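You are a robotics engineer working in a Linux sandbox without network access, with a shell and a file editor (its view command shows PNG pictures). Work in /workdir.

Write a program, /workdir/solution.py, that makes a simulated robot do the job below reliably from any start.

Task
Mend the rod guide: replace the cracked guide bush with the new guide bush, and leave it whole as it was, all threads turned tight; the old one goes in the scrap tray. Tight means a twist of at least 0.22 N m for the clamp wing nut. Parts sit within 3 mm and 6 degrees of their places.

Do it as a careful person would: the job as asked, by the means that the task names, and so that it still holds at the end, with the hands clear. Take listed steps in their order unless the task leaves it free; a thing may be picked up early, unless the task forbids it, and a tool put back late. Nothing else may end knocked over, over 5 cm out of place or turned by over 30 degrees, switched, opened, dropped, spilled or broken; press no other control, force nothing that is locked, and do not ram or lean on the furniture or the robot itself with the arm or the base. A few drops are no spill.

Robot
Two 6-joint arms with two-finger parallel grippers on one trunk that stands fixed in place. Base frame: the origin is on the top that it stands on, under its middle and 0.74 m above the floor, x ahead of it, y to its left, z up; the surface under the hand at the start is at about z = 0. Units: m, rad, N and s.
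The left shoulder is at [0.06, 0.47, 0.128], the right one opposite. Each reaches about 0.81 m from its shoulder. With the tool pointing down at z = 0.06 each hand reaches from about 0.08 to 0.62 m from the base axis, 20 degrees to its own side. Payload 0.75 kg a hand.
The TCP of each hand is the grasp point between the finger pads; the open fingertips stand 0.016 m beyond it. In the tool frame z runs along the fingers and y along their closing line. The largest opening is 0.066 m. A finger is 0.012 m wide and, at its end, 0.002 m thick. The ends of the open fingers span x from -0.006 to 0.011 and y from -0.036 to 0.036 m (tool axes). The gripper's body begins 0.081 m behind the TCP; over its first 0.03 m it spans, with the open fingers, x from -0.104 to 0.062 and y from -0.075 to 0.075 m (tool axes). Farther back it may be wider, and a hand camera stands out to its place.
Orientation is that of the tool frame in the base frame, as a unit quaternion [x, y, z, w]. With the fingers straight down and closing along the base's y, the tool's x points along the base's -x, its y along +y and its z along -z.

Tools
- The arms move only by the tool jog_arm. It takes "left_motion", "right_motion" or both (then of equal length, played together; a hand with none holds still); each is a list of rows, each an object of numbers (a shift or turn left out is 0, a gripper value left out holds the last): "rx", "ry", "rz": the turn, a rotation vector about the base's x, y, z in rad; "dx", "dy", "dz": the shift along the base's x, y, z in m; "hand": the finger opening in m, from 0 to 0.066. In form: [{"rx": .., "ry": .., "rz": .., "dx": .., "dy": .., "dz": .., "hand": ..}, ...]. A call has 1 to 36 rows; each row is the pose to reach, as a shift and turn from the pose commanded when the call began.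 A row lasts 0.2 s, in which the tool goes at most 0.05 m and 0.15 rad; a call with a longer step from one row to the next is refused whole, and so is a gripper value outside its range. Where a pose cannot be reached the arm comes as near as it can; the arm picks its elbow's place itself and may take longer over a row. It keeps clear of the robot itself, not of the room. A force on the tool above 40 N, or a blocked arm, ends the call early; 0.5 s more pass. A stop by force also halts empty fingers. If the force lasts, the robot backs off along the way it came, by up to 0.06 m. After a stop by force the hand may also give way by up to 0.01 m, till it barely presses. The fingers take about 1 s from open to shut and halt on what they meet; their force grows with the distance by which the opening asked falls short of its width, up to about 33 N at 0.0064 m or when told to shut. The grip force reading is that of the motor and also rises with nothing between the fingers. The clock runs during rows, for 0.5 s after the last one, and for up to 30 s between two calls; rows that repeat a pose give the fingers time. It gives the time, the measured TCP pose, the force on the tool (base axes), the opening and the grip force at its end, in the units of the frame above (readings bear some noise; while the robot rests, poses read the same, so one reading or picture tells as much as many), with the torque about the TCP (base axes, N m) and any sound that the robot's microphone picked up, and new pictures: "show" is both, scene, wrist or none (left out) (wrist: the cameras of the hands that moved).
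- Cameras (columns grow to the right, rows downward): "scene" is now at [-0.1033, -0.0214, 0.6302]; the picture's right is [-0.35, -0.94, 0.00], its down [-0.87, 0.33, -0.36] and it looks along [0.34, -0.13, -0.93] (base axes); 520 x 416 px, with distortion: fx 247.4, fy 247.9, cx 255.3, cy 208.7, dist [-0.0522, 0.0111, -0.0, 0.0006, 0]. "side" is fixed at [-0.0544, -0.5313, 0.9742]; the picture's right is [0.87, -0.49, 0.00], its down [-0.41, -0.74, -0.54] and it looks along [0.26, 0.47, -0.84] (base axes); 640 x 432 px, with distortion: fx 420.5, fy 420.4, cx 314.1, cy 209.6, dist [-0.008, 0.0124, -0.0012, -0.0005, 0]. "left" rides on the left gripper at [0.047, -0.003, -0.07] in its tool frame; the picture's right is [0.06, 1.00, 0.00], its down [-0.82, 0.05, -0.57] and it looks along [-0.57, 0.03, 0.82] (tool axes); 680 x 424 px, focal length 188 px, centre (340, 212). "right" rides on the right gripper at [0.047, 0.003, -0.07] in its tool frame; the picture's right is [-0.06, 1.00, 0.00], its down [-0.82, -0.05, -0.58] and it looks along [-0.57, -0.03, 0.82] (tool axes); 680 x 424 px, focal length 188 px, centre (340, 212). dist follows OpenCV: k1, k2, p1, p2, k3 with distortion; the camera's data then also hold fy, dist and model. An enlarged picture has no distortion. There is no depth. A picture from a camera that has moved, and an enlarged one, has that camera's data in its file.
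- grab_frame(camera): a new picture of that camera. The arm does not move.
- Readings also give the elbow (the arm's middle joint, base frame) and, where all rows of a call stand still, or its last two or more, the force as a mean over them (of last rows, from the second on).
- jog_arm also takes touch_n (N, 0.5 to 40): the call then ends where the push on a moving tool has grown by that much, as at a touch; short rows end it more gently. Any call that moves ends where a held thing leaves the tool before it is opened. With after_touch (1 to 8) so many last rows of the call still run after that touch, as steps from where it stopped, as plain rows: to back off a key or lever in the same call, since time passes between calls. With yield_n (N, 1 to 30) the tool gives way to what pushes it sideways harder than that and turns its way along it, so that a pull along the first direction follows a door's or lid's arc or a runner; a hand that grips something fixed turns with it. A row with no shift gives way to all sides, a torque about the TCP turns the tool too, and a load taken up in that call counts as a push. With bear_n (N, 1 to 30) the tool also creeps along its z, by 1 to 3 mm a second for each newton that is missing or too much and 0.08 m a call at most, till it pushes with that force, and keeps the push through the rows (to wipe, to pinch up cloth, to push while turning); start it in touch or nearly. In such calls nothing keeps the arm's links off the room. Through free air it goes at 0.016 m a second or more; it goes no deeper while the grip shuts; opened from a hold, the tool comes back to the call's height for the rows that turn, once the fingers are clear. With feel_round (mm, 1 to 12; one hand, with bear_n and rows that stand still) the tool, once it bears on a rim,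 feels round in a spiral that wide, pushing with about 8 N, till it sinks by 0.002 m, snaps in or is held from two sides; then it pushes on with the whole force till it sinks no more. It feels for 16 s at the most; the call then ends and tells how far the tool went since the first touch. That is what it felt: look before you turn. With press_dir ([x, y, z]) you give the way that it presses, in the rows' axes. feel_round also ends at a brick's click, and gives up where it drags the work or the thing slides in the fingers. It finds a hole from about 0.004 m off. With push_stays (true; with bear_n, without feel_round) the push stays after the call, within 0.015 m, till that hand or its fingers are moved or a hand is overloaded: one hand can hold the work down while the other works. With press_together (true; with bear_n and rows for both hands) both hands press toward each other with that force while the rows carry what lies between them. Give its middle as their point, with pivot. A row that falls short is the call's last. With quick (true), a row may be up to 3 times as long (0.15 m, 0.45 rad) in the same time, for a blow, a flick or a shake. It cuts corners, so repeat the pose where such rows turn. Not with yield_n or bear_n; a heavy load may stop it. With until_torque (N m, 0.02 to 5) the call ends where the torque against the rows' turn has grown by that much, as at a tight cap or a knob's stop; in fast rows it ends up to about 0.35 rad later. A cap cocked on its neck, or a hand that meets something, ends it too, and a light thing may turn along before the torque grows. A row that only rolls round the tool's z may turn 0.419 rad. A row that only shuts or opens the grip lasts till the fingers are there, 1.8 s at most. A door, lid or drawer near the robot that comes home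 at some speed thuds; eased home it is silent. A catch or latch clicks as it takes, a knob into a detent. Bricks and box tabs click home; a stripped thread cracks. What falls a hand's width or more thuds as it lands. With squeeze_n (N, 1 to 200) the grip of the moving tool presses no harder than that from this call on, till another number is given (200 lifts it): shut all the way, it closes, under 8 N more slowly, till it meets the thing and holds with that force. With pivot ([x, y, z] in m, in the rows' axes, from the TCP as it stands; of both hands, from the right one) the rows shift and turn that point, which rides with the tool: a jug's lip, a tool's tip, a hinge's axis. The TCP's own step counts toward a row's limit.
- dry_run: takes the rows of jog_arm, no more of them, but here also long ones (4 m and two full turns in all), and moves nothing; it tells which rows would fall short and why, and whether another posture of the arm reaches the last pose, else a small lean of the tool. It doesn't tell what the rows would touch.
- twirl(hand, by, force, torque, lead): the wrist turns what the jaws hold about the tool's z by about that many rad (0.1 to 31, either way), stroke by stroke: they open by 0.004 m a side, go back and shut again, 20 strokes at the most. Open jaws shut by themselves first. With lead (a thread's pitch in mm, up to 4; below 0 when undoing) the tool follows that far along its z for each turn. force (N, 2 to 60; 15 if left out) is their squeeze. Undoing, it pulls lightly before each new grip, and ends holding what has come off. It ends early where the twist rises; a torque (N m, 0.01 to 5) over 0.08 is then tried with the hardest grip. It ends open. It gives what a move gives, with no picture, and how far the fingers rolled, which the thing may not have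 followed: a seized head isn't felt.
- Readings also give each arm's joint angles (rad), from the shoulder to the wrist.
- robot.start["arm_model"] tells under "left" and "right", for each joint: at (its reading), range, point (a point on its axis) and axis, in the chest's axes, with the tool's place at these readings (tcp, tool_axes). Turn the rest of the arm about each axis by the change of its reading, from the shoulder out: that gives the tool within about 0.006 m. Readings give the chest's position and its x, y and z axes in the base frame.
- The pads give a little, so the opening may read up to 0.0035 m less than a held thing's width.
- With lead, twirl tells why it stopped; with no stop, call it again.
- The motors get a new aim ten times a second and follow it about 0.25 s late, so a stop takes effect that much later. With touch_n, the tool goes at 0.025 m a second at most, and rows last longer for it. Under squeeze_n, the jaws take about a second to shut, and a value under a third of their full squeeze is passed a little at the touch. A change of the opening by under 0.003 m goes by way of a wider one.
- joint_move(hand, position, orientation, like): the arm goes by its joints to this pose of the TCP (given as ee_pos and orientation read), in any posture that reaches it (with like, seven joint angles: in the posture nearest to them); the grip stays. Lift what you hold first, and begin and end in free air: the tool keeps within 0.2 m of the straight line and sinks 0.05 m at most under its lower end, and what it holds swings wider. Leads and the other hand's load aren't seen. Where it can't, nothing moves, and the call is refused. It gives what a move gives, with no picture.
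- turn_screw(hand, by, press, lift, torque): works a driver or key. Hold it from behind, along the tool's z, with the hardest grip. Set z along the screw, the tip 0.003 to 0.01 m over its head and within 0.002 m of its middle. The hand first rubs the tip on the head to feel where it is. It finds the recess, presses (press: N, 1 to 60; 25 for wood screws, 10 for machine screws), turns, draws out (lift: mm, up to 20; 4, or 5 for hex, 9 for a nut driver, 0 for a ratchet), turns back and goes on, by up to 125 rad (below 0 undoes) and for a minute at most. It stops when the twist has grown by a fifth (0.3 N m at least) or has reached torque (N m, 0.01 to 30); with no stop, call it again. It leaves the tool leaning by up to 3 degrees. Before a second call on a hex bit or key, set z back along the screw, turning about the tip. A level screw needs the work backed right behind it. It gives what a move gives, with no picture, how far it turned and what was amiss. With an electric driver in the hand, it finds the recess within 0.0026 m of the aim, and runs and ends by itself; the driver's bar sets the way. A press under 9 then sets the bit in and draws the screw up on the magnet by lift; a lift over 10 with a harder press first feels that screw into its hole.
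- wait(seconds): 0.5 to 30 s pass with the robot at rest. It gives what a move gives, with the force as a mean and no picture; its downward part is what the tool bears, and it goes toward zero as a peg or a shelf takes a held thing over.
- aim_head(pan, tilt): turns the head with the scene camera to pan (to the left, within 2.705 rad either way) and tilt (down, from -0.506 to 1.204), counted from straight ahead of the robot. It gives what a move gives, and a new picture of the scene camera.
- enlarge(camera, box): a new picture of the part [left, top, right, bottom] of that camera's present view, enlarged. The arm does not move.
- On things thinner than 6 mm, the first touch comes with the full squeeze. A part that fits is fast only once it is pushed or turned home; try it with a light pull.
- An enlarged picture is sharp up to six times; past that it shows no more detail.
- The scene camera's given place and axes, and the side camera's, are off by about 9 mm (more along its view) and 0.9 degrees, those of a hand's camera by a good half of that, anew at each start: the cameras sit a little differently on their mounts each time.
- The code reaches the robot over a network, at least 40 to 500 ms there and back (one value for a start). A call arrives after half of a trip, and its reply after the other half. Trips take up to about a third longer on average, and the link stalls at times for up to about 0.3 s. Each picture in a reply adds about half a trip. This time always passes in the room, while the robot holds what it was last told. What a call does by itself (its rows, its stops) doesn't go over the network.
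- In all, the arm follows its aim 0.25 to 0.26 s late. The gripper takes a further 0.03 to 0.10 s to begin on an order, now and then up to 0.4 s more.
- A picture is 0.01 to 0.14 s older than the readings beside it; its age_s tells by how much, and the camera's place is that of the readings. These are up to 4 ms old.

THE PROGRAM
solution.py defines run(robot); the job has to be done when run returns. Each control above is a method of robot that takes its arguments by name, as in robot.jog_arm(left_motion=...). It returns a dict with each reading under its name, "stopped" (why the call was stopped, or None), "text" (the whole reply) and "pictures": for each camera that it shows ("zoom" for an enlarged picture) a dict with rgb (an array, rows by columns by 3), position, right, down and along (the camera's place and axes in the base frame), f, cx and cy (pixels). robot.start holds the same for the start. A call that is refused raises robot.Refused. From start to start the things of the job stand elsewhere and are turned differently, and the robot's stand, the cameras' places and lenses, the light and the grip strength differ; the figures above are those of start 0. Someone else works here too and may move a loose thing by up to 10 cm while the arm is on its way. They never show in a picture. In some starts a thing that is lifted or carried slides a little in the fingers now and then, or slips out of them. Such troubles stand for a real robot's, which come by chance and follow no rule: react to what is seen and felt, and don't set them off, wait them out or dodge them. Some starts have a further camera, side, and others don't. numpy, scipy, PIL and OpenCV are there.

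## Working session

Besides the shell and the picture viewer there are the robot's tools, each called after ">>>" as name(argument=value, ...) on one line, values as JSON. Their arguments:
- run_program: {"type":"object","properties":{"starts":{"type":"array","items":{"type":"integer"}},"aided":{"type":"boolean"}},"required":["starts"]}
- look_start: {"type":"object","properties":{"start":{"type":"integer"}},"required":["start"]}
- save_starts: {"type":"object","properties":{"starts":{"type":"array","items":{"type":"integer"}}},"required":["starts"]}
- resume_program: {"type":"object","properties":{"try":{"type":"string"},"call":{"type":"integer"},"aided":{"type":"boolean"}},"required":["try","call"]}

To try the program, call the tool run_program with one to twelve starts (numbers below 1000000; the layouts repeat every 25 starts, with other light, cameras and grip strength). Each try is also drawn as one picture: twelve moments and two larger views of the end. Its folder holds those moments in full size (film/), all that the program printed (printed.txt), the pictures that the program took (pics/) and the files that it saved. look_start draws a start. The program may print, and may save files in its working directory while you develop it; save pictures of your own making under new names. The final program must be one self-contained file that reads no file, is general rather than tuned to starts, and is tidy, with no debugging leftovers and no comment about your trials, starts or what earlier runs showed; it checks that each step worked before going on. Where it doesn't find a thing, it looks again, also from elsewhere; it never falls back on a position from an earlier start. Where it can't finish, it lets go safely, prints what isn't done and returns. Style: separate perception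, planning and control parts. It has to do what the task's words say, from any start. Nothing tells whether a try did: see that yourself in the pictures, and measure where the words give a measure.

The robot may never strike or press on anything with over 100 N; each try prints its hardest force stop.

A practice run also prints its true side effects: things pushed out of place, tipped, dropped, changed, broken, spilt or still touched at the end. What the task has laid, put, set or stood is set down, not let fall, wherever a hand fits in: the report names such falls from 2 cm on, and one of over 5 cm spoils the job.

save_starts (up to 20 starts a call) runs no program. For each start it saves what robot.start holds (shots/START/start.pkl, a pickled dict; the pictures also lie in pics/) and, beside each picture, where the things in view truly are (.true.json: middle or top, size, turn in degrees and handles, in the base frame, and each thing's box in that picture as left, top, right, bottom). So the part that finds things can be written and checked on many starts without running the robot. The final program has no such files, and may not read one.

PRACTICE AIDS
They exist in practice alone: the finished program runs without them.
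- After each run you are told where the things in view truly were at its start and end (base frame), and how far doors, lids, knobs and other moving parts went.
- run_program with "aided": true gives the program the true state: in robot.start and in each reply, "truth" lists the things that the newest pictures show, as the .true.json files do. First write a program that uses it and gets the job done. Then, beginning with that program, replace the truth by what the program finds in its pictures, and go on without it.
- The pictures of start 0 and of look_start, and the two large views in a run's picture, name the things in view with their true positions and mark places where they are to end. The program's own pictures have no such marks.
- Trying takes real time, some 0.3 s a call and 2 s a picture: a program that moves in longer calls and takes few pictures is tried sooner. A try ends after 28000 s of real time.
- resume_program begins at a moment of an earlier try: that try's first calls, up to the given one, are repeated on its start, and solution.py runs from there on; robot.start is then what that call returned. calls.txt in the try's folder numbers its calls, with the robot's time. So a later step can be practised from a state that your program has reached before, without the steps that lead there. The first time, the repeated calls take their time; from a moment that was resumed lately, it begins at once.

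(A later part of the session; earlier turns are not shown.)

>>> run_program(starts=[100,101,102,103,104,105,106,107,108,109,110,111], aided=true)

```text
start 100: the program ran to its end; ended at 4148 s after 1647 calls; force stops 9, the hardest at 48 N; side effects: guide bush is still touched; picture: runs/023_start100/film.png
truly, at the start (base frame, m): rod guide middle [0.198, -0.034, 0.038], turned -55.0 degrees; new guide bush middle [0.216, 0.152, 0.027], turned 9.0 degrees; shift rod middle [0.208, -0.048, 0.042], turned -55.0 degrees; bush clamp middle [0.176, -0.001, 0.051], turned -55.0 degrees; clamp wing nut middle [0.141, -0.026, 0.071], turned -55.0 degrees; clamp wing nut middle [0.21, 0.023, 0.071], turned -55.0 degrees; cracked guide bush middle [0.176, -0.001, 0.042], turned -55.0 degrees; scrap tray top [0.11, -0.29, 0.004], turned -127.0 degrees; blue work t-shirt middle [0.404, 0.557, 0.048], its own corners (two of the hem, then the upper outer ends) [[0.42, 0.581, 0.071], [0.314, 0.531, 0.005], [0.39, 0.574, 0.005], [0.468, 0.439, 0.005]], the middle of its top edge [0.419, 0.511, 0.01], 13% lying open; wash basket middle [0.398, 0.55, 0.02], turned -90.0 degrees; folded work t-shirt middle [0.387, -0.594, 0.029], turned -89.0 degrees; folded work t-shirt middle [0.404, -0.589, 0.009], turned -91.0 degrees; rod guide leaflet middle [0.492, -0.126, 0.133], turned -77.0 degrees; scrap tray middle [0.11, -0.29, 0.015], turned -127.0 degrees; first cream parts board middle [0.131, 0.247, 0.013], turned -91.0 degrees
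truly, at the end (base frame, m): rod guide middle [0.198, -0.034, 0.038], turned -55.0 degrees; new guide bush middle [0.2, -0.333, 0.182], turned 41.0 degrees; shift rod middle [0.25, -0.11, 0.04], turned -55.0 degrees; bush clamp middle [0.051, -0.15, 0.009], turned 0.0 degrees; clamp wing nut middle [0.095, -0.122, 0.012], turned -110.0 degrees; clamp wing nut middle [0.139, -0.161, 0.012], turned 57.0 degrees; cracked guide bush middle [0.112, -0.293, 0.021], turned -37.0 degrees; scrap tray top [0.109, -0.29, 0.004], turned -127.0 degrees; scrap tray middle [0.109, -0.29, 0.015], turned -127.0 degrees; first cream parts board middle [0.131, 0.247, 0.013], turned -91.0 degrees; blue work t-shirt middle [0.404, 0.557, 0.048], its own corners (two of the hem, then the upper outer ends) [[0.42, 0.581, 0.071], [0.314, 0.531, 0.005], [0.39, 0.574, 0.005], [0.468, 0.439, 0.005]], the middle of its top edge [0.419, 0.511, 0.01], 13% lying open; wash basket middle [0.398, 0.55, 0.02], turned -90.0 degrees; folded work t-shirt middle [0.387, -0.594, 0.029], turned -89.0 degrees; folded work t-shirt middle [0.404, -0.589, 0.009], turned -91.0 degrees; rod guide leaflet middle [0.492, -0.126, 0.133], turned -77.0 degrees
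gave up: 6 the right arm was stopped (stopped in row 18 (right hand): the force on the tool passed its limit at 40 N (the readings are from after the stop); the commanded pose is now the measured one)
While standing clear: the right arm was stopped (stopped in row 14 (right hand): the force on the tool passed its limit at 40 N (the readings are from after the stop); the commanded pose is now the measured one).

start 101: the program ran to its end; ended at 2059 s after 671 calls; force stops 3, the hardest at 53 N; side effects: none; picture: runs/023_start101/film.png
truly, at the start (base frame, m): rod guide middle [0.155, -0.042, 0.038], turned -71.0 degrees; new guide bush middle [0.195, 0.177, 0.027], turned -17.0 degrees; shift rod middle [0.161, -0.057, 0.042], turned -71.0 degrees; bush clamp middle [0.142, -0.004, 0.051], turned -71.0 degrees; clamp wing nut middle [0.102, -0.018, 0.071], turned -71.0 degrees; clamp wing nut middle [0.181, 0.01, 0.071], turned -71.0 degrees; cracked guide bush middle [0.142, -0.004, 0.042], turned -71.0 degrees; scrap tray top [0.232, -0.299, 0.004], turned -55.0 degrees; blue work t-shirt middle [0.404, 0.557, 0.048], its own corners (two of the hem, then the upper outer ends) [[0.42, 0.581, 0.071], [0.314, 0.531, 0.005], [0.39, 0.574, 0.005], [0.468, 0.44, 0.005]], the middle of its top edge [0.419, 0.512, 0.01], 13% lying open; wash basket middle [0.398, 0.55, 0.02], turned -90.0 degrees; scrap tray middle [0.232, -0.299, 0.015], turned -55.0 degrees; rod guide leaflet middle [0.515, -0.11, 0.133], turned -87.0 degrees; folded work t-shirt middle [0.387, -0.594, 0.029], turned -89.0 degrees; folded work t-shirt middle [0.404, -0.589, 0.009], turned -91.0 degrees; first cream parts board middle [0.195, 0.224, 0.013], turned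 -96.0 degrees
truly, at the end (base frame, m): rod guide middle [0.155, -0.042, 0.038], turned -71.0 degrees; new guide bush middle [0.195, 0.177, 0.027], turned -17.0 degrees; shift rod middle [0.16, -0.057, 0.042], turned -70.0 degrees; bush clamp middle [0.142, -0.004, 0.051], turned -70.0 degrees; clamp wing nut middle [0.269, 0.005, 0.012], turned -98.0 degrees; clamp wing nut middle [0.266, 0.008, 0.025], turned -135.0 degrees; cracked guide bush middle [0.142, -0.004, 0.042], turned -70.0 degrees; scrap tray top [0.232, -0.299, 0.004], turned -55.0 degrees; scrap tray middle [0.232, -0.299, 0.015], turned -55.0 degrees; first cream parts board middle [0.195, 0.224, 0.013], turned -96.0 degrees; blue work t-shirt middle [0.404, 0.557, 0.048], its own corners (two of the hem, then the upper outer ends) [[0.42, 0.581, 0.071], [0.314, 0.531, 0.005], [0.39, 0.574, 0.005], [0.468, 0.44, 0.005]], the middle of its top edge [0.419, 0.512, 0.01], 13% lying open; folded work t-shirt middle [0.387, -0.594, 0.029], turned -89.0 degrees; folded work t-shirt middle [0.404, -0.589, 0.009], turned -91.0 degrees; wash basket middle [0.398, 0.55, 0.02], turned -90.0 degrees; rod guide leaflet middle [0.515, -0.11, 0.133], turned -87.0 degrees
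gave up: 2 the right arm was stopped (stopped in row 23 (right hand): the force on the tool passed its limit at 52 N (the readings are from after the stop); the commanded pose is now the measured one)

start 102: the program ran to its end; ended at 804 s after 267 calls; force stops 0; side effects: none; picture: runs/023_start102/film.png
truly, at the start (base frame, m): rod guide middle [0.219, -0.058, 0.038], turned -132.0 degrees; new guide bush middle [-0.023, 0.135, 0.017], turned -34.0 degrees; shift rod middle [0.208, -0.07, 0.042], turned -132.0 degrees; bush clamp middle [0.246, -0.028, 0.051], turned -132.0 degrees; clamp wing nut middle [0.214, 0.0, 0.071], turned -132.0 degrees; clamp wing nut middle [0.277, -0.057, 0.071], turned -132.0 degrees; cracked guide bush middle [0.246, -0.028, 0.042], turned -132.0 degrees; scrap tray top [0.113, -0.266, 0.004], turned -99.0 degrees; blue work t-shirt middle [0.404, 0.557, 0.048], its own corners (two of the hem, then the upper outer ends) [[0.42, 0.581, 0.071], [0.314, 0.531, 0.005], [0.39, 0.574, 0.005], [0.468, 0.44, 0.005]], the middle of its top edge [0.419, 0.512, 0.01], 13% lying open; wash basket middle [0.398, 0.55, 0.02], turned -90.0 degrees; first cream parts board middle [0.18, 0.249, 0.013], turned -93.0 degrees; scrap tray middle [0.113, -0.266, 0.015], turned -99.0 degrees; folded work t-shirt middle [0.387, -0.594, 0.029], turned -89.0 degrees; folded work t-shirt middle [0.404, -0.589, 0.009], turned -91.0 degrees
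truly, at the end (base frame, m): rod guide middle [0.219, -0.058, 0.038], turned -132.0 degrees; new guide bush middle [-0.023, 0.135, 0.017], turned -34.0 degrees; shift rod middle [0.208, -0.07, 0.042], turned -132.0 degrees; bush clamp middle [0.246, -0.028, 0.051], turned -132.0 degrees; clamp wing nut middle [0.265, 0.028, 0.017], turned -108.0 degrees; clamp wing nut middle [0.277, -0.057, 0.071], turned -132.0 degrees; cracked guide bush middle [0.246, -0.028, 0.042], turned -132.0 degrees; scrap tray top [0.113, -0.266, 0.004], turned -99.0 degrees; first cream parts board middle [0.18, 0.249, 0.013], turned -93.0 degrees; scrap tray middle [0.113, -0.266, 0.015], turned -99.0 degrees; blue work t-shirt middle [0.404, 0.557, 0.048], its own corners (two of the hem, then the upper outer ends) [[0.42, 0.581, 0.071], [0.314, 0.531, 0.005], [0.39, 0.574, 0.005], [0.468, 0.44, 0.005]], the middle of its top edge [0.419, 0.512, 0.01], 13% lying open; wash basket middle [0.398, 0.55, 0.02], turned -90.0 degrees; folded work t-shirt middle [0.387, -0.594, 0.029], turned -89.0 degrees; folded work t-shirt middle [0.404, -0.589, 0.009], turned -91.0 degrees
gave up: 1 the wing nut is out of the right arm's reach

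start 103: the program ran to its end; ended at 2473 s after 994 calls; force stops 1, the hardest at 48 N; side effects: guide worn is still touched; picture: runs/023_start103/film.png
truly, at the start (base frame, m): rod guide middle [0.235, -0.029, 0.038], turned -104.0 degrees; new guide bush middle [0.224, 0.143, 0.027], turned 4.0 degrees; shift rod middle [0.231, -0.045, 0.042], turned -104.0 degrees; bush clamp middle [0.244, 0.01, 0.051], turned -104.0 degrees; clamp wing nut middle [0.204, 0.02, 0.071], turned -104.0 degrees; clamp wing nut middle [0.285, 0.0, 0.071], turned -104.0 degrees; cracked guide bush middle [0.244, 0.01, 0.042], turned -104.0 degrees; scrap tray top [0.06, -0.289, 0.004], turned -108.0 degrees; folded work t-shirt middle [0.387, -0.594, 0.029], turned -89.0 degrees; folded work t-shirt middle [0.404, -0.589, 0.009], turned -91.0 degrees; rod guide leaflet middle [0.502, -0.104, 0.133], turned -93.0 degrees; first cream parts board middle [0.226, 0.238, 0.013], turned -81.0 degrees; scrap tray middle [0.06, -0.289, 0.015], turned -108.0 degrees
truly, at the end (base frame, m): rod guide middle [0.235, -0.029, 0.038], turned -104.0 degrees; new guide bush middle [0.224, 0.142, 0.027], turned 7.0 degrees; shift rod middle [0.214, -0.117, 0.04], turned -104.0 degrees; bush clamp middle [0.326, -0.165, 0.009], turned -29.0 degrees; clamp wing nut middle [0.132, 0.054, 0.012], turned 91.0 degrees; clamp wing nut middle [0.094, -0.093, 0.012], turned -90.0 degrees; cracked guide bush middle [0.191, -0.315, 0.181], turned -135.0 degrees; scrap tray top [0.06, -0.289, 0.004], turned -108.0 degrees; first cream parts board middle [0.226, 0.238, 0.013], turned -81.0 degrees; scrap tray middle [0.06, -0.289, 0.015], turned -108.0 degrees; blue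 work t-shirt middle [0.404, 0.557, 0.048], its own corners (two of the hem, then the upper outer ends) [[0.42, 0.581, 0.071], [0.314, 0.531, 0.005], [0.39, 0.574, 0.005], [0.468, 0.439, 0.005]], the middle of its top edge [0.419, 0.511, 0.01], 13% lying open; wash basket middle [0.398, 0.55, 0.02], turned -90.0 degrees; folded work t-shirt middle [0.387, -0.594, 0.029], turned -89.0 degrees; folded work t-shirt middle [0.404, -0.589, 0.009], turned -91.0 degrees; rod guide leaflet middle [0.502, -0.104, 0.133], turned -93.0 degrees
gave up: 5 the right arm was stopped (out of reach)
While standing clear: the right arm was stopped (stopped in row 13 (right hand): the force on the tool passed its limit at 48 N (the readings are from after the stop); the commanded pose is now the measured one).

start 104: the program ran to its end; ended at 964 s after 307 calls; force stops 0; side effects: none; picture: runs/023_start104/film.png
truly, at the start (base frame, m): rod guide middle [0.196, -0.039, 0.038], turned -63.0 degrees; new guide bush middle [0.121, 0.196, 0.027], turned -158.0 degrees; shift rod middle [0.204, -0.054, 0.042], turned -63.0 degrees; bush clamp middle [0.178, -0.003, 0.051], turned -63.0 degrees; clamp wing nut middle [0.141, -0.023, 0.071], turned -63.0 degrees; clamp wing nut middle [0.215, 0.016, 0.071], turned -63.0 degrees; cracked guide bush middle [0.178, -0.003, 0.042], turned -63.0 degrees; scrap tray top [0.185, -0.285, 0.004], turned -121.0 degrees; rod guide leaflet middle [0.48, -0.008, 0.133], turned -104.0 degrees; scrap tray middle [0.185, -0.285, 0.015], turned -121.0 degrees; first cream parts board middle [0.089, 0.235, 0.013], turned -94.0 degrees; folded work t-shirt middle [0.387, -0.594, 0.029], turned -89.0 degrees; folded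 work t-shirt middle [0.404, -0.589, 0.009], turned -91.0 degrees
truly, at the end (base frame, m): rod guide middle [0.196, -0.039, 0.038], turned -63.0 degrees; new guide bush middle [0.121, 0.196, 0.027], turned -158.0 degrees; shift rod middle [0.204, -0.054, 0.042], turned -63.0 degrees; bush clamp middle [0.178, -0.003, 0.051], turned -63.0 degrees; clamp wing nut middle [0.059, 0.004, 0.008], turned -11.0 degrees; clamp wing nut middle [0.215, 0.016, 0.071], turned -63.0 degrees; cracked guide bush middle [0.178, -0.003, 0.042], turned -63.0 degrees; scrap tray top [0.185, -0.285, 0.004], turned -121.0 degrees; scrap tray middle [0.185, -0.285, 0.015], turned -121.0 degrees; first cream parts board middle [0.089, 0.235, 0.013], turned -94.0 degrees; blue work t-shirt middle [0.404, 0.557, 0.048], its own corners (two of the hem, then the upper outer ends) [[0.42, 0.581, 0.071], [0.314, 0.531, 0.005], [0.39, 0.574, 0.005], [0.468, 0.44, 0.005]], the middle of its top edge [0.419, 0.512, 0.01], 13% lying open; folded work t-shirt middle [0.387, -0.594, 0.029], turned -89.0 degrees; wash basket middle [0.398, 0.55, 0.02], turned -90.0 degrees; folded work t-shirt middle [0.404, -0.589, 0.009], turned -91.0 degrees; rod guide leaflet middle [0.48, -0.008, 0.133], turned -104.0 degrees
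gave up: 1 the left arm was stopped (out of reach)

start 105: the program ran to its end; ended at 643 s after 247 calls; force stops 0; side effects: guide nut0 is still touched; picture: runs/023_start105/film.png
truly, at the start (base frame, m): rod guide middle [0.301, -0.084, 0.038], turned -88.0 degrees; new guide bush middle [0.23, 0.082, 0.017], turned 34.0 degrees; shift rod middle [0.302, -0.101, 0.042], turned -88.0 degrees; bush clamp middle [0.3, -0.044, 0.051], turned -88.0 degrees; clamp wing nut middle [0.258, -0.046, 0.071], turned -88.0 degrees; clamp wing nut middle [0.342, -0.043, 0.071], turned -88.0 degrees; cracked guide bush middle [0.3, -0.044, 0.042], turned -88.0 degrees; scrap tray top [0.121, -0.147, 0.004], turned -117.0 degrees; rod guide leaflet middle [0.494, -0.028, 0.133], turned -89.0 degrees; scrap tray middle [0.121, -0.147, 0.015], turned -117.0 degrees; first cream parts board middle [0.095, 0.284, 0.013], turned -92.0 degrees; folded work t-shirt middle [0.387, -0.544, 0.029], turned -89.0 degrees; folded work t-shirt middle [0.404, -0.539, 0.009], turned -91.0 degrees
truly, at the end (base frame, m): rod guide middle [0.301, -0.084, 0.038], turned -88.0 degrees; new guide bush middle [0.23, 0.082, 0.017], turned 34.0 degrees; shift rod middle [0.302, -0.101, 0.042], turned -88.0 degrees; bush clamp middle [0.3, -0.044, 0.051], turned -88.0 degrees; clamp wing nut middle [0.208, -0.349, 0.19], turned -52.0 degrees; clamp wing nut middle [0.342, -0.043, 0.071], turned -88.0 degrees; cracked guide bush middle [0.3, -0.044, 0.042], turned -88.0 degrees; scrap tray top [0.121, -0.147, 0.004], turned -117.0 degrees; first cream parts board middle [0.095, 0.284, 0.013], turned -92.0 degrees; scrap tray middle [0.121, -0.147, 0.015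], turned -117.0 degrees; folded work t-shirt middle [0.387, -0.544, 0.029], turned -89.0 degrees; folded work t-shirt middle [0.404, -0.539, 0.009], turned -91.0 degrees; blue work t-shirt middle [0.404, 0.607, 0.048], its own corners (two of the hem, then the upper outer ends) [[0.42, 0.631, 0.071], [0.314, 0.581, 0.005], [0.39, 0.624, 0.005], [0.468, 0.49, 0.005]], the middle of its top edge [0.419, 0.562, 0.01], 13% lying open; wash basket middle [0.398, 0.6, 0.02], turned -90.0 degrees; rod guide leaflet middle [0.494, -0.028, 0.133], turned -89.0 degrees
gave up: 1 the robot refused a call (row 1 steps farther than a row can; nothing moved)
While standing clear: the robot refused a call (row 1 steps farther than a row can; nothing moved).
While standing clear: the robot refused a call (row 1 steps farther than a row can; nothing moved).
While standing clear: the robot refused a call (row 1 steps farther than a row can; nothing moved).

start 106: the program ran to its end; ended at 2044 s after 742 calls; force stops 0; side effects: none; picture: runs/023_start106/film.png
truly, at the start (base frame, m): rod guide middle [0.197, -0.031, 0.038], turned -122.0 degrees; new guide bush middle [0.243, 0.125, 0.022], turned -17.0 degrees; shift rod middle [0.189, -0.045, 0.042], turned -122.0 degrees; bush clamp middle [0.218, 0.003, 0.051], turned -122.0 degrees; clamp wing nut middle [0.183, 0.026, 0.071], turned -122.0 degrees; clamp wing nut middle [0.254, -0.019, 0.071], turned -122.0 degrees; cracked guide bush middle [0.218, 0.003, 0.042], turned -122.0 degrees; scrap tray top [0.151, -0.292, 0.004], turned -84.0 degrees; blue work t-shirt middle [0.404, 0.557, 0.048], its own corners (two of the hem, then the upper outer ends) [[0.42, 0.581, 0.071], [0.314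, 0.531, 0.005], [0.39, 0.574, 0.005], [0.468, 0.44, 0.005]], the middle of its top edge [0.419, 0.512, 0.01], 13% lying open; wash basket middle [0.398, 0.55, 0.02], turned -90.0 degrees; scrap tray middle [0.151, -0.292, 0.015], turned -84.0 degrees; first cream parts board middle [0.126, 0.241, 0.013], turned -92.0 degrees; folded work t-shirt middle [0.387, -0.594, 0.029], turned -89.0 degrees; rod guide leaflet middle [0.441, 0.031, 0.133], turned -96.0 degrees; folded work t-shirt middle [0.404, -0.589, 0.009], turned -91.0 degrees
truly, at the end (base frame, m): rod guide middle [0.197, -0.031, 0.038], turned -122.0 degrees; new guide bush middle [0.243, 0.125, 0.022], turned -17.0 degrees; shift rod middle [0.189, -0.045, 0.042], turned -122.0 degrees; bush clamp middle [0.218, 0.003, 0.051], turned -122.0 degrees; clamp wing nut middle [0.185, -0.5, 0.012], turned -87.0 degrees; clamp wing nut middle [0.254, -0.019, 0.071], turned -122.0 degrees; cracked guide bush middle [0.218, 0.003, 0.042], turned -122.0 degrees; scrap tray top [0.151, -0.291, 0.004], turned -84.0 degrees; scrap tray middle [0.151, -0.291, 0.015], turned -84.0 degrees; first cream parts board middle [0.126, 0.241, 0.013], turned -92.0 degrees; blue work t-shirt middle [0.404, 0.557, 0.048], its own corners (two of the hem, then the upper outer ends) [[0.42, 0.581, 0.071], [0.314, 0.531, 0.005], [0.39, 0.574, 0.005], [0.468, 0.44, 0.005]], the middle of its top edge [0.419, 0.512, 0.01], 13% lying open; wash basket middle [0.398, 0.55, 0.02], turned -90.0 degrees; folded work t-shirt middle [0.387, -0.594, 0.029], turned -89.0 degrees; folded work t-shirt middle [0.404, -0.589, 0.009], turned -91.0 degrees; rod guide leaflet middle [0.47, 0.018, 0.133], turned -89.0 degrees
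gave up: 1 the wing nut is not to be found

start 107: the program ran to its end; ended at 1525 s after 620 calls; force stops 0; side effects: guide nut0 is still touched; picture: runs/023_start107/film.png
truly, at the start (base frame, m): rod guide middle [0.262, -0.039, 0.038], turned -88.0 degrees; new guide bush middle [0.15, -0.028, 0.017], turned -28.0 degrees; shift rod middle [0.262, -0.055, 0.042], turned -88.0 degrees; bush clamp middle [0.261, 0.001, 0.051], turned -88.0 degrees; clamp wing nut middle [0.219, 0.0, 0.071], turned -88.0 degrees; clamp wing nut middle [0.303, 0.003, 0.071], turned -88.0 degrees; cracked guide bush middle [0.261, 0.001, 0.042], turned -88.0 degrees; scrap tray top [0.065, -0.215, 0.004], turned -123.0 degrees; rod guide leaflet middle [0.479, -0.132, 0.133], turned -89.0 degrees; first cream parts board middle [0.181, 0.23, 0.013], turned -77.0 degrees; scrap tray middle [0.065, -0.215, 0.015], turned -123.0 degrees; folded work t-shirt middle [0.387, -0.594, 0.029], turned -89.0 degrees; folded work t-shirt middle [0.404, -0.589, 0.009], turned -91.0 degrees
truly, at the end (base frame, m): rod guide middle [0.262, -0.039, 0.038], turned -88.0 degrees; new guide bush middle [0.149, -0.017, 0.017], turned -27.0 degrees; shift rod middle [0.262, -0.055, 0.042], turned -88.0 degrees; bush clamp middle [0.261, 0.001, 0.051], turned -88.0 degrees; clamp wing nut middle [0.19, -0.35, 0.19], turned 139.0 degrees; clamp wing nut middle [0.303, 0.003, 0.071], turned -88.0 degrees; cracked guide bush middle [0.261, 0.001, 0.042], turned -88.0 degrees; scrap tray top [0.065, -0.215, 0.004], turned -123.0 degrees; first cream parts board middle [0.181, 0.23, 0.013], turned -77.0 degrees; scrap tray middle [0.065, -0.215, 0.015], turned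 -123.0 degrees; blue work t-shirt middle [0.404, 0.557, 0.048], its own corners (two of the hem, then the upper outer ends) [[0.42, 0.581, 0.071], [0.314, 0.531, 0.005], [0.39, 0.574, 0.005], [0.468, 0.439, 0.005]], the middle of its top edge [0.419, 0.511, 0.01], 13% lying open; wash basket middle [0.398, 0.55, 0.02], turned -90.0 degrees; folded work t-shirt middle [0.387, -0.594, 0.029], turned -89.0 degrees; rod guide leaflet middle [0.479, -0.132, 0.133], turned -89.0 degrees; folded work t-shirt middle [0.404, -0.589, 0.009], turned -91.0 degrees
gave up: 1 the right arm has no way to where it is needed
While standing clear: the right arm has no way to where it is needed.

start 108: the program ran to its end; ended at 1233 s after 443 calls; force stops 0; side effects: none; picture: runs/023_start108/film.png
truly, at the start (base frame, m): rod guide middle [0.246, -0.053, 0.038], turned -53.0 degrees; new guide bush middle [0.229, 0.127, 0.024], turned -94.0 degrees; shift rod middle [0.256, -0.067, 0.042], turned -53.0 degrees; bush clamp middle [0.222, -0.022, 0.051], turned -53.0 degrees; clamp wing nut middle [0.189, -0.047, 0.071], turned -53.0 degrees; clamp wing nut middle [0.255, 0.004, 0.071], turned -53.0 degrees; cracked guide bush middle [0.222, -0.022, 0.042], turned -53.0 degrees; scrap tray top [0.147, -0.289, 0.004], turned -51.0 degrees; rod guide leaflet middle [0.521, 0.043, 0.133], turned -90.0 degrees; folded work t-shirt middle [0.387, -0.594, 0.029], turned -89.0 degrees; folded work t-shirt middle [0.404, -0.589, 0.009], turned -91.0 degrees; first cream parts board middle [0.152, 0.238, 0.013], turned -87.0 degrees; scrap tray middle [0.147, -0.289, 0.015], turned -51.0 degrees
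truly, at the end (base frame, m): rod guide middle [0.246, -0.054, 0.038], turned -52.0 degrees; new guide bush middle [0.229, 0.127, 0.024], turned -94.0 degrees; shift rod middle [0.256, -0.068, 0.042], turned -52.0 degrees; bush clamp middle [0.221, -0.023, 0.051], turned -52.0 degrees; clamp wing nut middle [0.122, -0.09, 0.012], turned 91.0 degrees; clamp wing nut middle [0.328, -0.018, 0.012], turned -168.0 degrees; cracked guide bush middle [0.221, -0.023, 0.042], turned -52.0 degrees; scrap tray top [0.147, -0.289, 0.004], turned -51.0 degrees; scrap tray middle [0.147, -0.289, 0.015], turned -51.0 degrees; first cream parts board middle [0.152, 0.238, 0.013], turned -87.0 degrees; blue work t-shirt middle [0.404, 0.557, 0.048], its own corners (two of the hem, then the upper outer ends) [[0.42, 0.581, 0.071], [0.314, 0.531, 0.005], [0.39, 0.574, 0.005], [0.468, 0.44, 0.005]], the middle of its top edge [0.419, 0.512, 0.01], 13% lying open; wash basket middle [0.398, 0.55, 0.02], turned -90.0 degrees; folded work t-shirt middle [0.387, -0.594, 0.029], turned -89.0 degrees; folded work t-shirt middle [0.404, -0.589, 0.009], turned -91.0 degrees; rod guide leaflet middle [0.521, 0.043, 0.133], turned -90.0 degrees
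gave up: 2 the fingers do not get down to the wing nut

start 109: the program ran to its end; ended at 2290 s after 857 calls; force stops 0; side effects: guide nut1 is still touched; picture: runs/023_start109/film.png
truly, at the start (base frame, m): rod guide middle [0.197, -0.01, 0.038], turned -134.0 degrees; new guide bush middle [0.227, 0.206, 0.027], turned 28.0 degrees; shift rod middle [0.185, -0.022, 0.042], turned -134.0 degrees; bush clamp middle [0.225, 0.019, 0.051], turned -134.0 degrees; clamp wing nut middle [0.195, 0.048, 0.071], turned -134.0 degrees; clamp wing nut middle [0.255, -0.01, 0.071], turned -134.0 degrees; cracked guide bush middle [0.225, 0.019, 0.042], turned -134.0 degrees; scrap tray top [0.086, -0.23, 0.004], turned -93.0 degrees; rod guide leaflet middle [0.467, 0.096, 0.133], turned -94.0 degrees; first cream parts board middle [0.191, 0.274, 0.013], turned -87.0 degrees; scrap tray middle [0.086, -0.23, 0.015], turned -93.0 degrees; folded work t-shirt middle [0.387, -0.544, 0.029], turned -89.0 degrees; folded work t-shirt middle [0.404, -0.539, 0.009], turned -91.0 degrees
truly, at the end (base frame, m): rod guide middle [0.197, -0.012, 0.038], turned -135.0 degrees; new guide bush middle [0.227, 0.206, 0.027], turned 28.0 degrees; shift rod middle [0.186, -0.023, 0.042], turned -135.0 degrees; bush clamp middle [0.226, 0.016, 0.051], turned -135.0 degrees; clamp wing nut middle [0.27, -0.104, 0.012], turned 60.0 degrees; clamp wing nut middle [0.189, -0.335, 0.189], turned -45.0 degrees; cracked guide bush middle [0.226, 0.016, 0.042], turned -135.0 degrees; scrap tray top [0.079, -0.241, 0.004], turned -92.0 degrees; first cream parts board middle [0.191, 0.274, 0.013], turned -87.0 degrees; scrap tray middle [0.079, -0.241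, 0.015], turned -92.0 degrees; folded work t-shirt middle [0.387, -0.544, 0.029], turned -89.0 degrees; folded work t-shirt middle [0.404, -0.539, 0.009], turned -91.0 degrees; rod guide leaflet middle [0.471, 0.096, 0.133], turned -94.0 degrees; blue work t-shirt middle [0.404, 0.607, 0.048], its own corners (two of the hem, then the upper outer ends) [[0.42, 0.631, 0.071], [0.314, 0.581, 0.005], [0.39, 0.624, 0.005], [0.468, 0.49, 0.005]], the middle of its top edge [0.419, 0.562, 0.01], 13% lying open; wash basket middle [0.398, 0.6, 0.02], turned -90.0 degrees
gave up: 2 the robot refused a call (row 1 steps farther than a row can; nothing moved)
While standing clear: the robot refused a call (row 1 steps farther than a row can; nothing moved).
While standing clear: the robot refused a call (row 1 steps farther than a row can; nothing moved).
While standing clear: the robot refused a call (row 1 steps farther than a row can; nothing moved).

start 110: the program ran to its end; ended at 1149 s after 419 calls; force stops 0; side effects: none; picture: runs/023_start110/film.png
truly, at the start (base frame, m): rod guide middle [0.219, -0.048, 0.038], turned -85.0 degrees; new guide bush middle [-0.018, 0.125, 0.017], turned -95.0 degrees; shift rod middle [0.22, -0.064, 0.042], turned -85.0 degrees; bush clamp middle [0.215, -0.008, 0.051], turned -85.0 degrees; clamp wing nut middle [0.173, -0.012, 0.071], turned -85.0 degrees; clamp wing nut middle [0.257, -0.004, 0.071], turned -85.0 degrees; cracked guide bush middle [0.215, -0.008, 0.042], turned -85.0 degrees; scrap tray top [0.173, -0.323, 0.004], turned -98.0 degrees; folded work t-shirt middle [0.387, -0.594, 0.029], turned -89.0 degrees; folded work t-shirt middle [0.404, -0.589, 0.009], turned -91.0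 degrees; rod guide leaflet middle [0.524, -0.077, 0.133], turned -95.0 degrees; first cream parts board middle [0.209, 0.223, 0.013], turned -104.0 degrees; scrap tray middle [0.173, -0.323, 0.015], turned -98.0 degrees
truly, at the end (base frame, m): rod guide middle [0.219, -0.047, 0.038], turned -85.0 degrees; new guide bush middle [-0.018, 0.125, 0.017], turned -95.0 degrees; shift rod middle [0.22, -0.063, 0.042], turned -85.0 degrees; bush clamp middle [0.215, -0.007, 0.051], turned -85.0 degrees; clamp wing nut middle [0.19, -0.036, 0.033], turned 172.0 degrees; clamp wing nut middle [0.257, -0.004, 0.071], turned -85.0 degrees; cracked guide bush middle [0.215, -0.007, 0.042], turned -85.0 degrees; scrap tray top [0.173, -0.323, 0.004], turned -98.0 degrees; scrap tray middle [0.173, -0.323, 0.015], turned -98.0 degrees; first cream parts board middle [0.209, 0.223, 0.013], turned -104.0 degrees; blue work t-shirt middle [0.404, 0.557, 0.048], its own corners (two of the hem, then the upper outer ends) [[0.42, 0.581, 0.071], [0.314, 0.531, 0.005], [0.39, 0.574, 0.005], [0.468, 0.439, 0.005]], the middle of its top edge [0.419, 0.511, 0.01], 13% lying open; wash basket middle [0.398, 0.55, 0.02], turned -90.0 degrees; folded work t-shirt middle [0.387, -0.594, 0.029], turned -89.0 degrees; folded work t-shirt middle [0.404, -0.589, 0.009], turned -91.0 degrees; rod guide leaflet middle [0.524, -0.077, 0.133], turned -95.0 degrees
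gave up: 1 the fingers do not get down to the wing nut

start 111: the program ran to its end; ended at 510 s after 187 calls; force stops 0; side effects: guide nut0 is still touched; picture: runs/023_start111/film.png
truly, at the start (base frame, m): rod guide middle [0.201, -0.129, 0.038], turned -79.0 degrees; new guide bush middle [0.28, 0.041, 0.017], turned -85.0 degrees; shift rod middle [0.204, -0.146, 0.042], turned -79.0 degrees; bush clamp middle [0.194, -0.09, 0.051], turned -79.0 degrees; clamp wing nut middle [0.153, -0.098, 0.071], turned -79.0 degrees; clamp wing nut middle [0.235, -0.082, 0.071], turned -79.0 degrees; cracked guide bush middle [0.194, -0.09, 0.042], turned -79.0 degrees; scrap tray top [0.218, -0.356, 0.004], turned -101.0 degrees; blue work t-shirt middle [0.404, 0.507, 0.048], its own corners (two of the hem, then the upper outer ends) [[0.42, 0.531, 0.071], [0.314, 0.481, 0.005], [0.39, 0.524, 0.005], [0.468, 0.389, 0.005]], the middle of its top edge [0.419, 0.461, 0.01], 13% lying open; wash basket middle [0.398, 0.5, 0.02], turned -90.0 degrees; folded work t-shirt middle [0.387, -0.644, 0.029], turned -89.0 degrees; folded work t-shirt middle [0.404, -0.639, 0.009], turned -91.0 degrees; scrap tray middle [0.218, -0.356, 0.015], turned -101.0 degrees; first cream parts board middle [0.156, 0.206, 0.013], turned -89.0 degrees
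truly, at the end (base frame, m): rod guide middle [0.201, -0.129, 0.038], turned -79.0 degrees; new guide bush middle [0.28, 0.041, 0.017], turned -85.0 degrees; shift rod middle [0.204, -0.146, 0.042], turned -79.0 degrees; bush clamp middle [0.194, -0.09, 0.051], turned -79.0 degrees; clamp wing nut middle [0.174, -0.347, 0.185], turned -45.0 degrees; clamp wing nut middle [0.235, -0.082, 0.071], turned -79.0 degrees; cracked guide bush middle [0.194, -0.09, 0.042], turned -79.0 degrees; scrap tray top [0.218, -0.356, 0.004], turned -101.0 degrees; scrap tray middle [0.218, -0.356, 0.015], turned -101.0 degrees; first cream parts board middle [0.156, 0.206, 0.013], turned -89.0 degrees; blue work t-shirt middle [0.404, 0.507, 0.048], its own corners (two of the hem, then the upper outer ends) [[0.42, 0.531, 0.071], [0.314, 0.481, 0.005], [0.39, 0.524, 0.005], [0.468, 0.389, 0.005]], the middle of its top edge [0.419, 0.461, 0.01], 13% lying open; wash basket middle [0.398, 0.5, 0.02], turned -90.0 degrees; folded work t-shirt middle [0.387, -0.644, 0.029], turned -89.0 degrees; folded work t-shirt middle [0.404, -0.639, 0.009], turned -91.0 degrees
gave up: 1 the right arm was stopped (out of reach)
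While standing clear: the right arm was stopped (out of reach).
```

```bash
cd /workdir; for k in 105 111 107 109; do echo "== $k"; grep -e TROUBLE -e DROP -e '=====' -e seize -e confirm -e STOP runs/023_start$k/log.txt | cut -c1-200 | head -40; done
```

```text
== 105
0 ===== 0 find the things 0.0
18 ===== 1 take the first wing nut off 32.9
65 DROP wing nut 0.73 [-47 -97 111]
65 TROUBLE dropped on purpose
83 confirm wing nut 0.38 [0.17 0.31 0.16 0.3 0.12 0.1 0.06] [239.33 -59.18 76.31 -55.97 -52.19 -69.77]
110 confirm wing nut 0.49 [0 0 0 0 0 0 0] [327.25 -25.48 33.11 -161.47 13.72 61.99]
112 confirm wing nut 0.46 [0.01 0.02 0 0 0.09 0.01 0.03] [284.41 -3.22 47.88 6.51 -117.33 3.8]
114 confirm wing nut 0.45 [0.43 0.43 0.16 0.22 0.47 0.28 0.09] [192.68 32.95 12.5 65.11 66.23 37.64]
131 seize wing nut False ([-0.9, 1.6, 0.6], [-0.08, -0.02, -0.01], 0.0114, 32.9)
157 confirm wing nut 0.58 [0.14 0.53 0.33 0.54 0.54 0.52 0.55] [152.75 -40.96 8.79 73.17 64.8 74.72]
170 seize wing nut False ([-1.1, -3.2, -1.3], [0.14, 0.02, -0.01], 0.0391, 33.1)
197 confirm wing nut 0.53 [0.46 0.44 0.36 0.45 0.47 0.44 0.48] [225.64 -253.41 10.08 35.12 115.27 111.97]
212 seize wing nut False ([0.7, 1.0, -0.1], [-0.16, -0.01, -0.02], 0.0388, 32.4)
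219 STOP None ['left_gripper_force: 0.2', 'right_width: 0.0388', 'right_gripper_force: 33.2', 'right hand out of reach, approached as far as the arm can: row 32 (row 32: joint 4 at its end (1 is at th
219 TROUBLE the right arm was stopped (out of reach)
224 TROUBLE the robot refused a call (row 1 steps farther than a row can; nothing moved)
226 TROUBLE the robot refused a call (row 1 steps farther than a row can; nothing moved)
228 TROUBLE the robot refused a call (row 1 steps farther than a row can; nothing moved)
230 TROUBLE the robot refused a call (row 1 steps farther than a row can; nothing moved)
232 TROUBLE the robot refused a call (row 1 steps farther than a row can; nothing moved)
234 TROUBLE the robot refused a call (row 1 steps farther than a row can; nothing moved)
== 111
0 ===== 0 find the things 0.0
18 ===== 1 take the first wing nut off 32.3
67 DROP wing nut 0.31 [-77 -31 114]
67 TROUBLE dropped on purpose
86 confirm wing nut 0.52 [0.21 0.51 0.22 0.22 0.19 0.23 0.21] [122.46 -84.3 14.99 111.77 -57.99 -33.9]
103 seize wing nut False ([0.3, -0.2, -0.7], [0.08, 0.06, 0.05], 0.0386, 33.2)
132 confirm wing nut 0.46 [0.09 0.14 0.11 0.12 0.34 0.22 0.48] [102.47 -184.56 6.51 35.3 105.36 115.19]
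145 seize wing nut False ([-0.7, -3.0, -0.7], [0.12, -0.11, -0.01], 0.0389, 32.8)
149 STOP None ['left_gripper_force: 0.1', 'right_width: 0.0389', 'right_gripper_force: 33.0', "right hand out of reach, approached as far as the arm can: row 21 (row 21: the arm can't take that pose f
149 TROUBLE the right arm was stopped (out of reach)
154 STOP None ['left_gripper_force: 0.0', 'right_width: 0.0389', 'right_gripper_force: 33.0', "right hand out of reach, approached as far as the arm can: row 18 (row 18: the arm can't take that pose f
154 TROUBLE the right arm was stopped (out of reach)
159 STOP None ['left_gripper_force: 0.1', 'right_width: 0.0389', 'right_gripper_force: 32.6', "right hand out of reach, approached as far as the arm can: row 18 (row 18: the arm can't take that pose f
159 TROUBLE the right arm was stopped (out of reach)
164 STOP None ['left_gripper_force: 0.1', 'right_width: 0.0389', 'right_gripper_force: 32.9', "right hand out of reach, approached as far as the arm can: row 18 (row 18: the arm can't take that pose f
164 TROUBLE the right arm was stopped (out of reach)
169 STOP None ['left_gripper_force: 0.0', 'right_width: 0.0389', 'right_gripper_force: 33.2', "right hand out of reach, approached as far as the arm can: row 18 (row 18: the arm can't take that pose f
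169 TROUBLE the right arm was stopped (out of reach)
174 STOP None ['left_gripper_force: 0.1', 'right_width: 0.0389', 'right_gripper_force: 33.2', "right hand out of reach, approached as far as the arm can: row 18 (row 18: the arm can't take that pose f
174 TROUBLE the right arm was stopped (out of reach)
179 STOP None ['left_gripper_force: 0.2', 'right_width: 0.0389', 'right_gripper_force: 33.1', "right hand out of reach, approached as far as the arm can: row 18 (row 18: the arm can't take that pose f
179 TROUBLE the right arm was stopped (out of reach)
184 STOP None ['left_gripper_force: 0.1', 'right_width: 0.0389', 'right_gripper_force: 32.9', "right hand out of reach, approached as far as the arm can: row 21 (row 21: the arm can't take that pose f
== 107
0 ===== 0 find the things 0.0
18 ===== 1 take the first wing nut off 34.6
70 DROP wing nut 0.05 [-35 -46 111]
70 TROUBLE dropped on purpose
89 confirm wing nut 0.55 [0.43 0.43 0.44 0.45 0.43 0.45 0.41] [174.34 -32.7 5.11 84.55 42.68 87.96]
107 seize wing nut False ([-1.3, 2.1, -0.2], [-0.18, 0.04, -0.06], 0.0116, 33.5)
135 confirm wing nut 0.49 [0.25 0.39 0.24 0.33 0.21 0.24 0.46] [126.93 50.46 10.74 62.15 73.11 61.23]
149 seize wing nut False ([2.0, 9.6, -0.2], [-0.07, -0.01, -0.01], 0.0388, 32.9)
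169 confirm wing nut 0.6 [0.45 0.47 0.34 0.41 0.49 0.21 0.45] [207.23 -230.38 9.62 -15.59 129.71 123.25]
184 seize wing nut False ([0.2, 0.5, 0.1], [0.05, -0.02, 0.05], 0.0389, 33.1)
213 confirm wing nut 0.5 [0.47 0.47 0.46 0.43 0.43 0.42 0.47] [202.17 -229.11 8.37 -21.26 116.92 113.42]
230 seize wing nut False ([-1.6, -2.3, 0.1], [0.04, -0.01, 0.0], 0.0117, 33.3)
257 confirm wing nut 0.52 [0.3 0.35 0.23 0.35 0.22 0.29 0.49] [128 49.95 11.8 61.4 73.91 61.34]
271 seize wing nut False ([-0.2, -6.6, -0.6], [0.1, 0.02, 0.01], 0.0388, 33.2)
300 confirm wing nut 0.51 [0.44 0.41 0.41 0.27 0.2 0.28 0.48] [208.74 -223.29 8.86 -6.1 -125.3 -120.16]
313 seize wing nut False ([0.9, 2.1, 0.2], [-0.05, -0.03, -0.02], 0.039, 32.5)
342 confirm wing nut 0.49 [0.41 0.41 0.48 0.42 0.19 0.38 0.44] [206.42 -226.41 8.45 -91.66 5.31 5.98]
356 seize wing nut False ([2.0, 2.8, 0.4], [-0.1, 0.0, -0.03], 0.0387, 33.1)
386 confirm wing nut 0.55 [0.5 0.5 0.5 0.5 0.5 0.5 0.5] [208.56 -214.55 15.78 2.65 -156.06 -87.84]
404 seize wing nut False ([-1.4, -2.0, -0.8], [0.11, -0.01, -0.04], 0.0387, 33.2)
419 TROUBLE the wing nut does not come to lie so that it can be taken
438 confirm wing nut 0.5 [0.49 0.49 0.49 0.5 0.49 0.49 0.49] [209.43 -215.51 15.78 6.14 -154.98 -86.91]
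452 seize wing nut False ([-1.3, -3.0, 0.3], [0.1, -0.07, 0.02], 0.0389, 33.1)
482 confirm wing nut 0.47 [0.04 0 0.02 0.02 0.02 0 0] [228.14 121.58 -4.03 -38.09 35.16 78.01]
484 confirm wing nut 0.47 [0.48 0.48 0.48 0.48 0.47 0.48 0.48] [206.67 -212.7 15.85 -121.42 1.1 -0.44]
500 seize wing nut False ([1.2, 2.0, 0.2], [0.08, -0.04, -0.06], 0.0386, 32.7)
530 confirm wing nut 0.49 [0.47 0.47 0.47 0.47 0.47 0.47 0.47] [204.01 -220.09 13.44 -2.06 155.53 89.56]
543 seize wing nut False ([-1.6, -1.1, -0.2], [0.04, -0.03, -0.07], 0.0388, 33.1)
573 confirm wing nut 0.51 [0.47 0.21 0.47 0.2 0.47 0.44 0.47] [205.78 -216.79 10.57 -93.66 -6.53 -7.91]
592 seize wing nut False ([-2.3, -1.3, 12.4], [-0.15, 0.4, 0.07], 0.0388, 32.4)
595 TROUBLE the right arm has no way to where it is needed
599 TROUBLE the right arm has no way to where it is needed
603 TROUBLE the right arm has no way to where it is needed
607 TROUBLE the right arm has no way to where it is needed
611 TROUBLE the right arm has no way to where it is needed
615 TROUBLE the right arm has no way to where it is needed
== 109
0 ===== 0 find the things 0.0
18 ===== 1 take the first wing nut off 37.5
67 DROP wing nut 0.06 [-37 -33 110]
67 TROUBLE dropped on purpose
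112 confirm wing nut 0.51 [0.33 0.33 0.33 0.14 0.36 0.18 0.35] [134.65 38.25 8.52 -61.13 -68.93 45.15]
150 confirm wing nut 0.44 [0.09 0.08 0.08 0.04 0.06 0.07 0.11] [168.42 -134.29 37.89 -19.07 -96.49 -51.52]
164 confirm wing nut 0.6 [0.08 0.04 0.03 0.11 0.09 0.04 0] [166.7 30.49 34.55 -107.91 107.01 -94.54]
166 confirm wing nut 0.55 [0.29 0.46 0.36 0.47 0.45 0.45 0.33] [135.99 38.36 8.65 82.41 -66.73 -94.68]
179 seize wing nut False ([0.1, 1.6, 0.1], [-0.16, -0.11, 0.1], 0.0118, 25.9)
204 confirm wing nut 0.37 [0.05 0.04 0.07 0.04 0 0.04 0.07] [419.94 -45.03 16.77 29.83 70.23 33.06]
231 confirm wing nut 0.56 [0.54 0.56 0.52 0.53 0.56 0.48 0.57] [192.12 -123.25 13.21 116.6 2.29 0.8]
250 seize wing nut False ([0.5, 1.8, 2.0], [0.03, -0.05, -0.06], 0.0099, 25.8)
250 TROUBLE the wing nut was not gripped
269 confirm wing nut 0.56 [0.52 0.58 0.54 0.55 0.55 0.52 0.52] [201.06 -121.95 14.06 115.09 17.64 9.73]
283 seize wing nut False ([0.2, -3.1, 0.7], [0.08, -0.07, 0.0], 0.0119, 26.1)
309 confirm wing nut 0.54 [0.29 0.3 0.3 0.31 0.26 0.56 0.56] [260.05 -103.28 7.9 -45.36 91.92 -85.29]
318 TROUBLE the fingers do not get down to the wing nut
335 confirm wing nut 0.45 [0.29 0.33 0.31 0.31 0.3 0.56 0.56] [260.01 -103.83 8.07 -46.16 91.49 -85.67]
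347 TROUBLE the fingers do not get down to the wing nut
364 confirm wing nut 0.54 [0.29 0.33 0.29 0.31 0.53 0.29 0.53] [259.95 -103.75 8.09 83.99 42.22 52.68]
377 seize wing nut False ([0.1, -0.4, -0.3], [-0.04, 0.06, -0.11], 0.0118, 25.9)
402 confirm wing nut 0.39 [0 0 0 0 0 0 0] [315.98 -145.08 38.01 65.41 65.55 -12.74]
419 confirm wing nut 0.71 [0.69 0.68 0.69 0.68 0.67 0.69 0.69] [294.17 -258.18 -0.21 0.87 -0.81 24.88]
425 seize wing nut True ([2.0, 1.1, 0.0], [-0.06, 0.1, 0.03], 0.0168, 25.9)
438 ===== 2 take the second wing nut off 1233.1
485 DROP wing nut 0.36 [4 72 110]
485 TROUBLE dropped on purpose
504 confirm wing nut 0.52 [0 0.04 0 0.05 0.07 0 0.06] [173.89 -143.85 39.05 -31.6 -71.58 -36.17]
506 confirm wing nut 0.5 [0.25 0.28 0.15 0.16 0.22 0.27 0.52] [274.04 -61.2 14.94 99.34 72.97 40.53]
521 seize wing nut False ([0.1, -1.0, 0.5], [-0.05, 0.05, -0.06], 0.0115, 26.2)
547 confirm wing nut 0.51 [0.46 0.5 0.4 0.46 0.4 0.46 0.5] [240.75 -159.32 9.4 57.68 -89.81 -93.91]
562 seize wing nut False ([1.3, 3.2, 0.1], [-0.15, 0.11, 0.06], 0.0391, 26.1)
589 confirm wing nut 0.45 [0.45 0.44 0.45 0.45 0.25 0.45 0.45] [228.49 -145.85 9.79 38.97 -140.17 -82.6]
603 seize wing nut False ([-0.5, -1.4, 0.6], [-0.11, -0.08, -0.07], 0.0387, 26.1)
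633 confirm wing nut 0.48 [0.44 0.44 0.46 0.45 0.45 0.44 0.45] [234.28 -154.77 15.44 39.02 -139.92 -80.11]
648 seize wing nut False ([1.4, 1.8, 0.3], [0.07, 0.1, 0.06], 0.0391, 25.8)
675 confirm wing nut 0.57 [0.58 0.58 0.13 0.57 0.56 0.57 0.57] [242.12 -155.32 9.62 45.7 -91.83 -84.18]
690 seize wing nut False ([-1.2, -5.7, 0.6], [0.12, 0.02, 0.04], 0.0389, 25.9)
717 confirm wing nut 0.53 [0.53 0.49 0.5 0.28 0.23 0.47 0.52] [228.85 -146.35 8.91 39.15 -140.03 -82.9]
734 seize wing nut False ([-2.1, -4.5, 0.0], [0.1, -0.08, -0.02], 0.039, 26.1)
```

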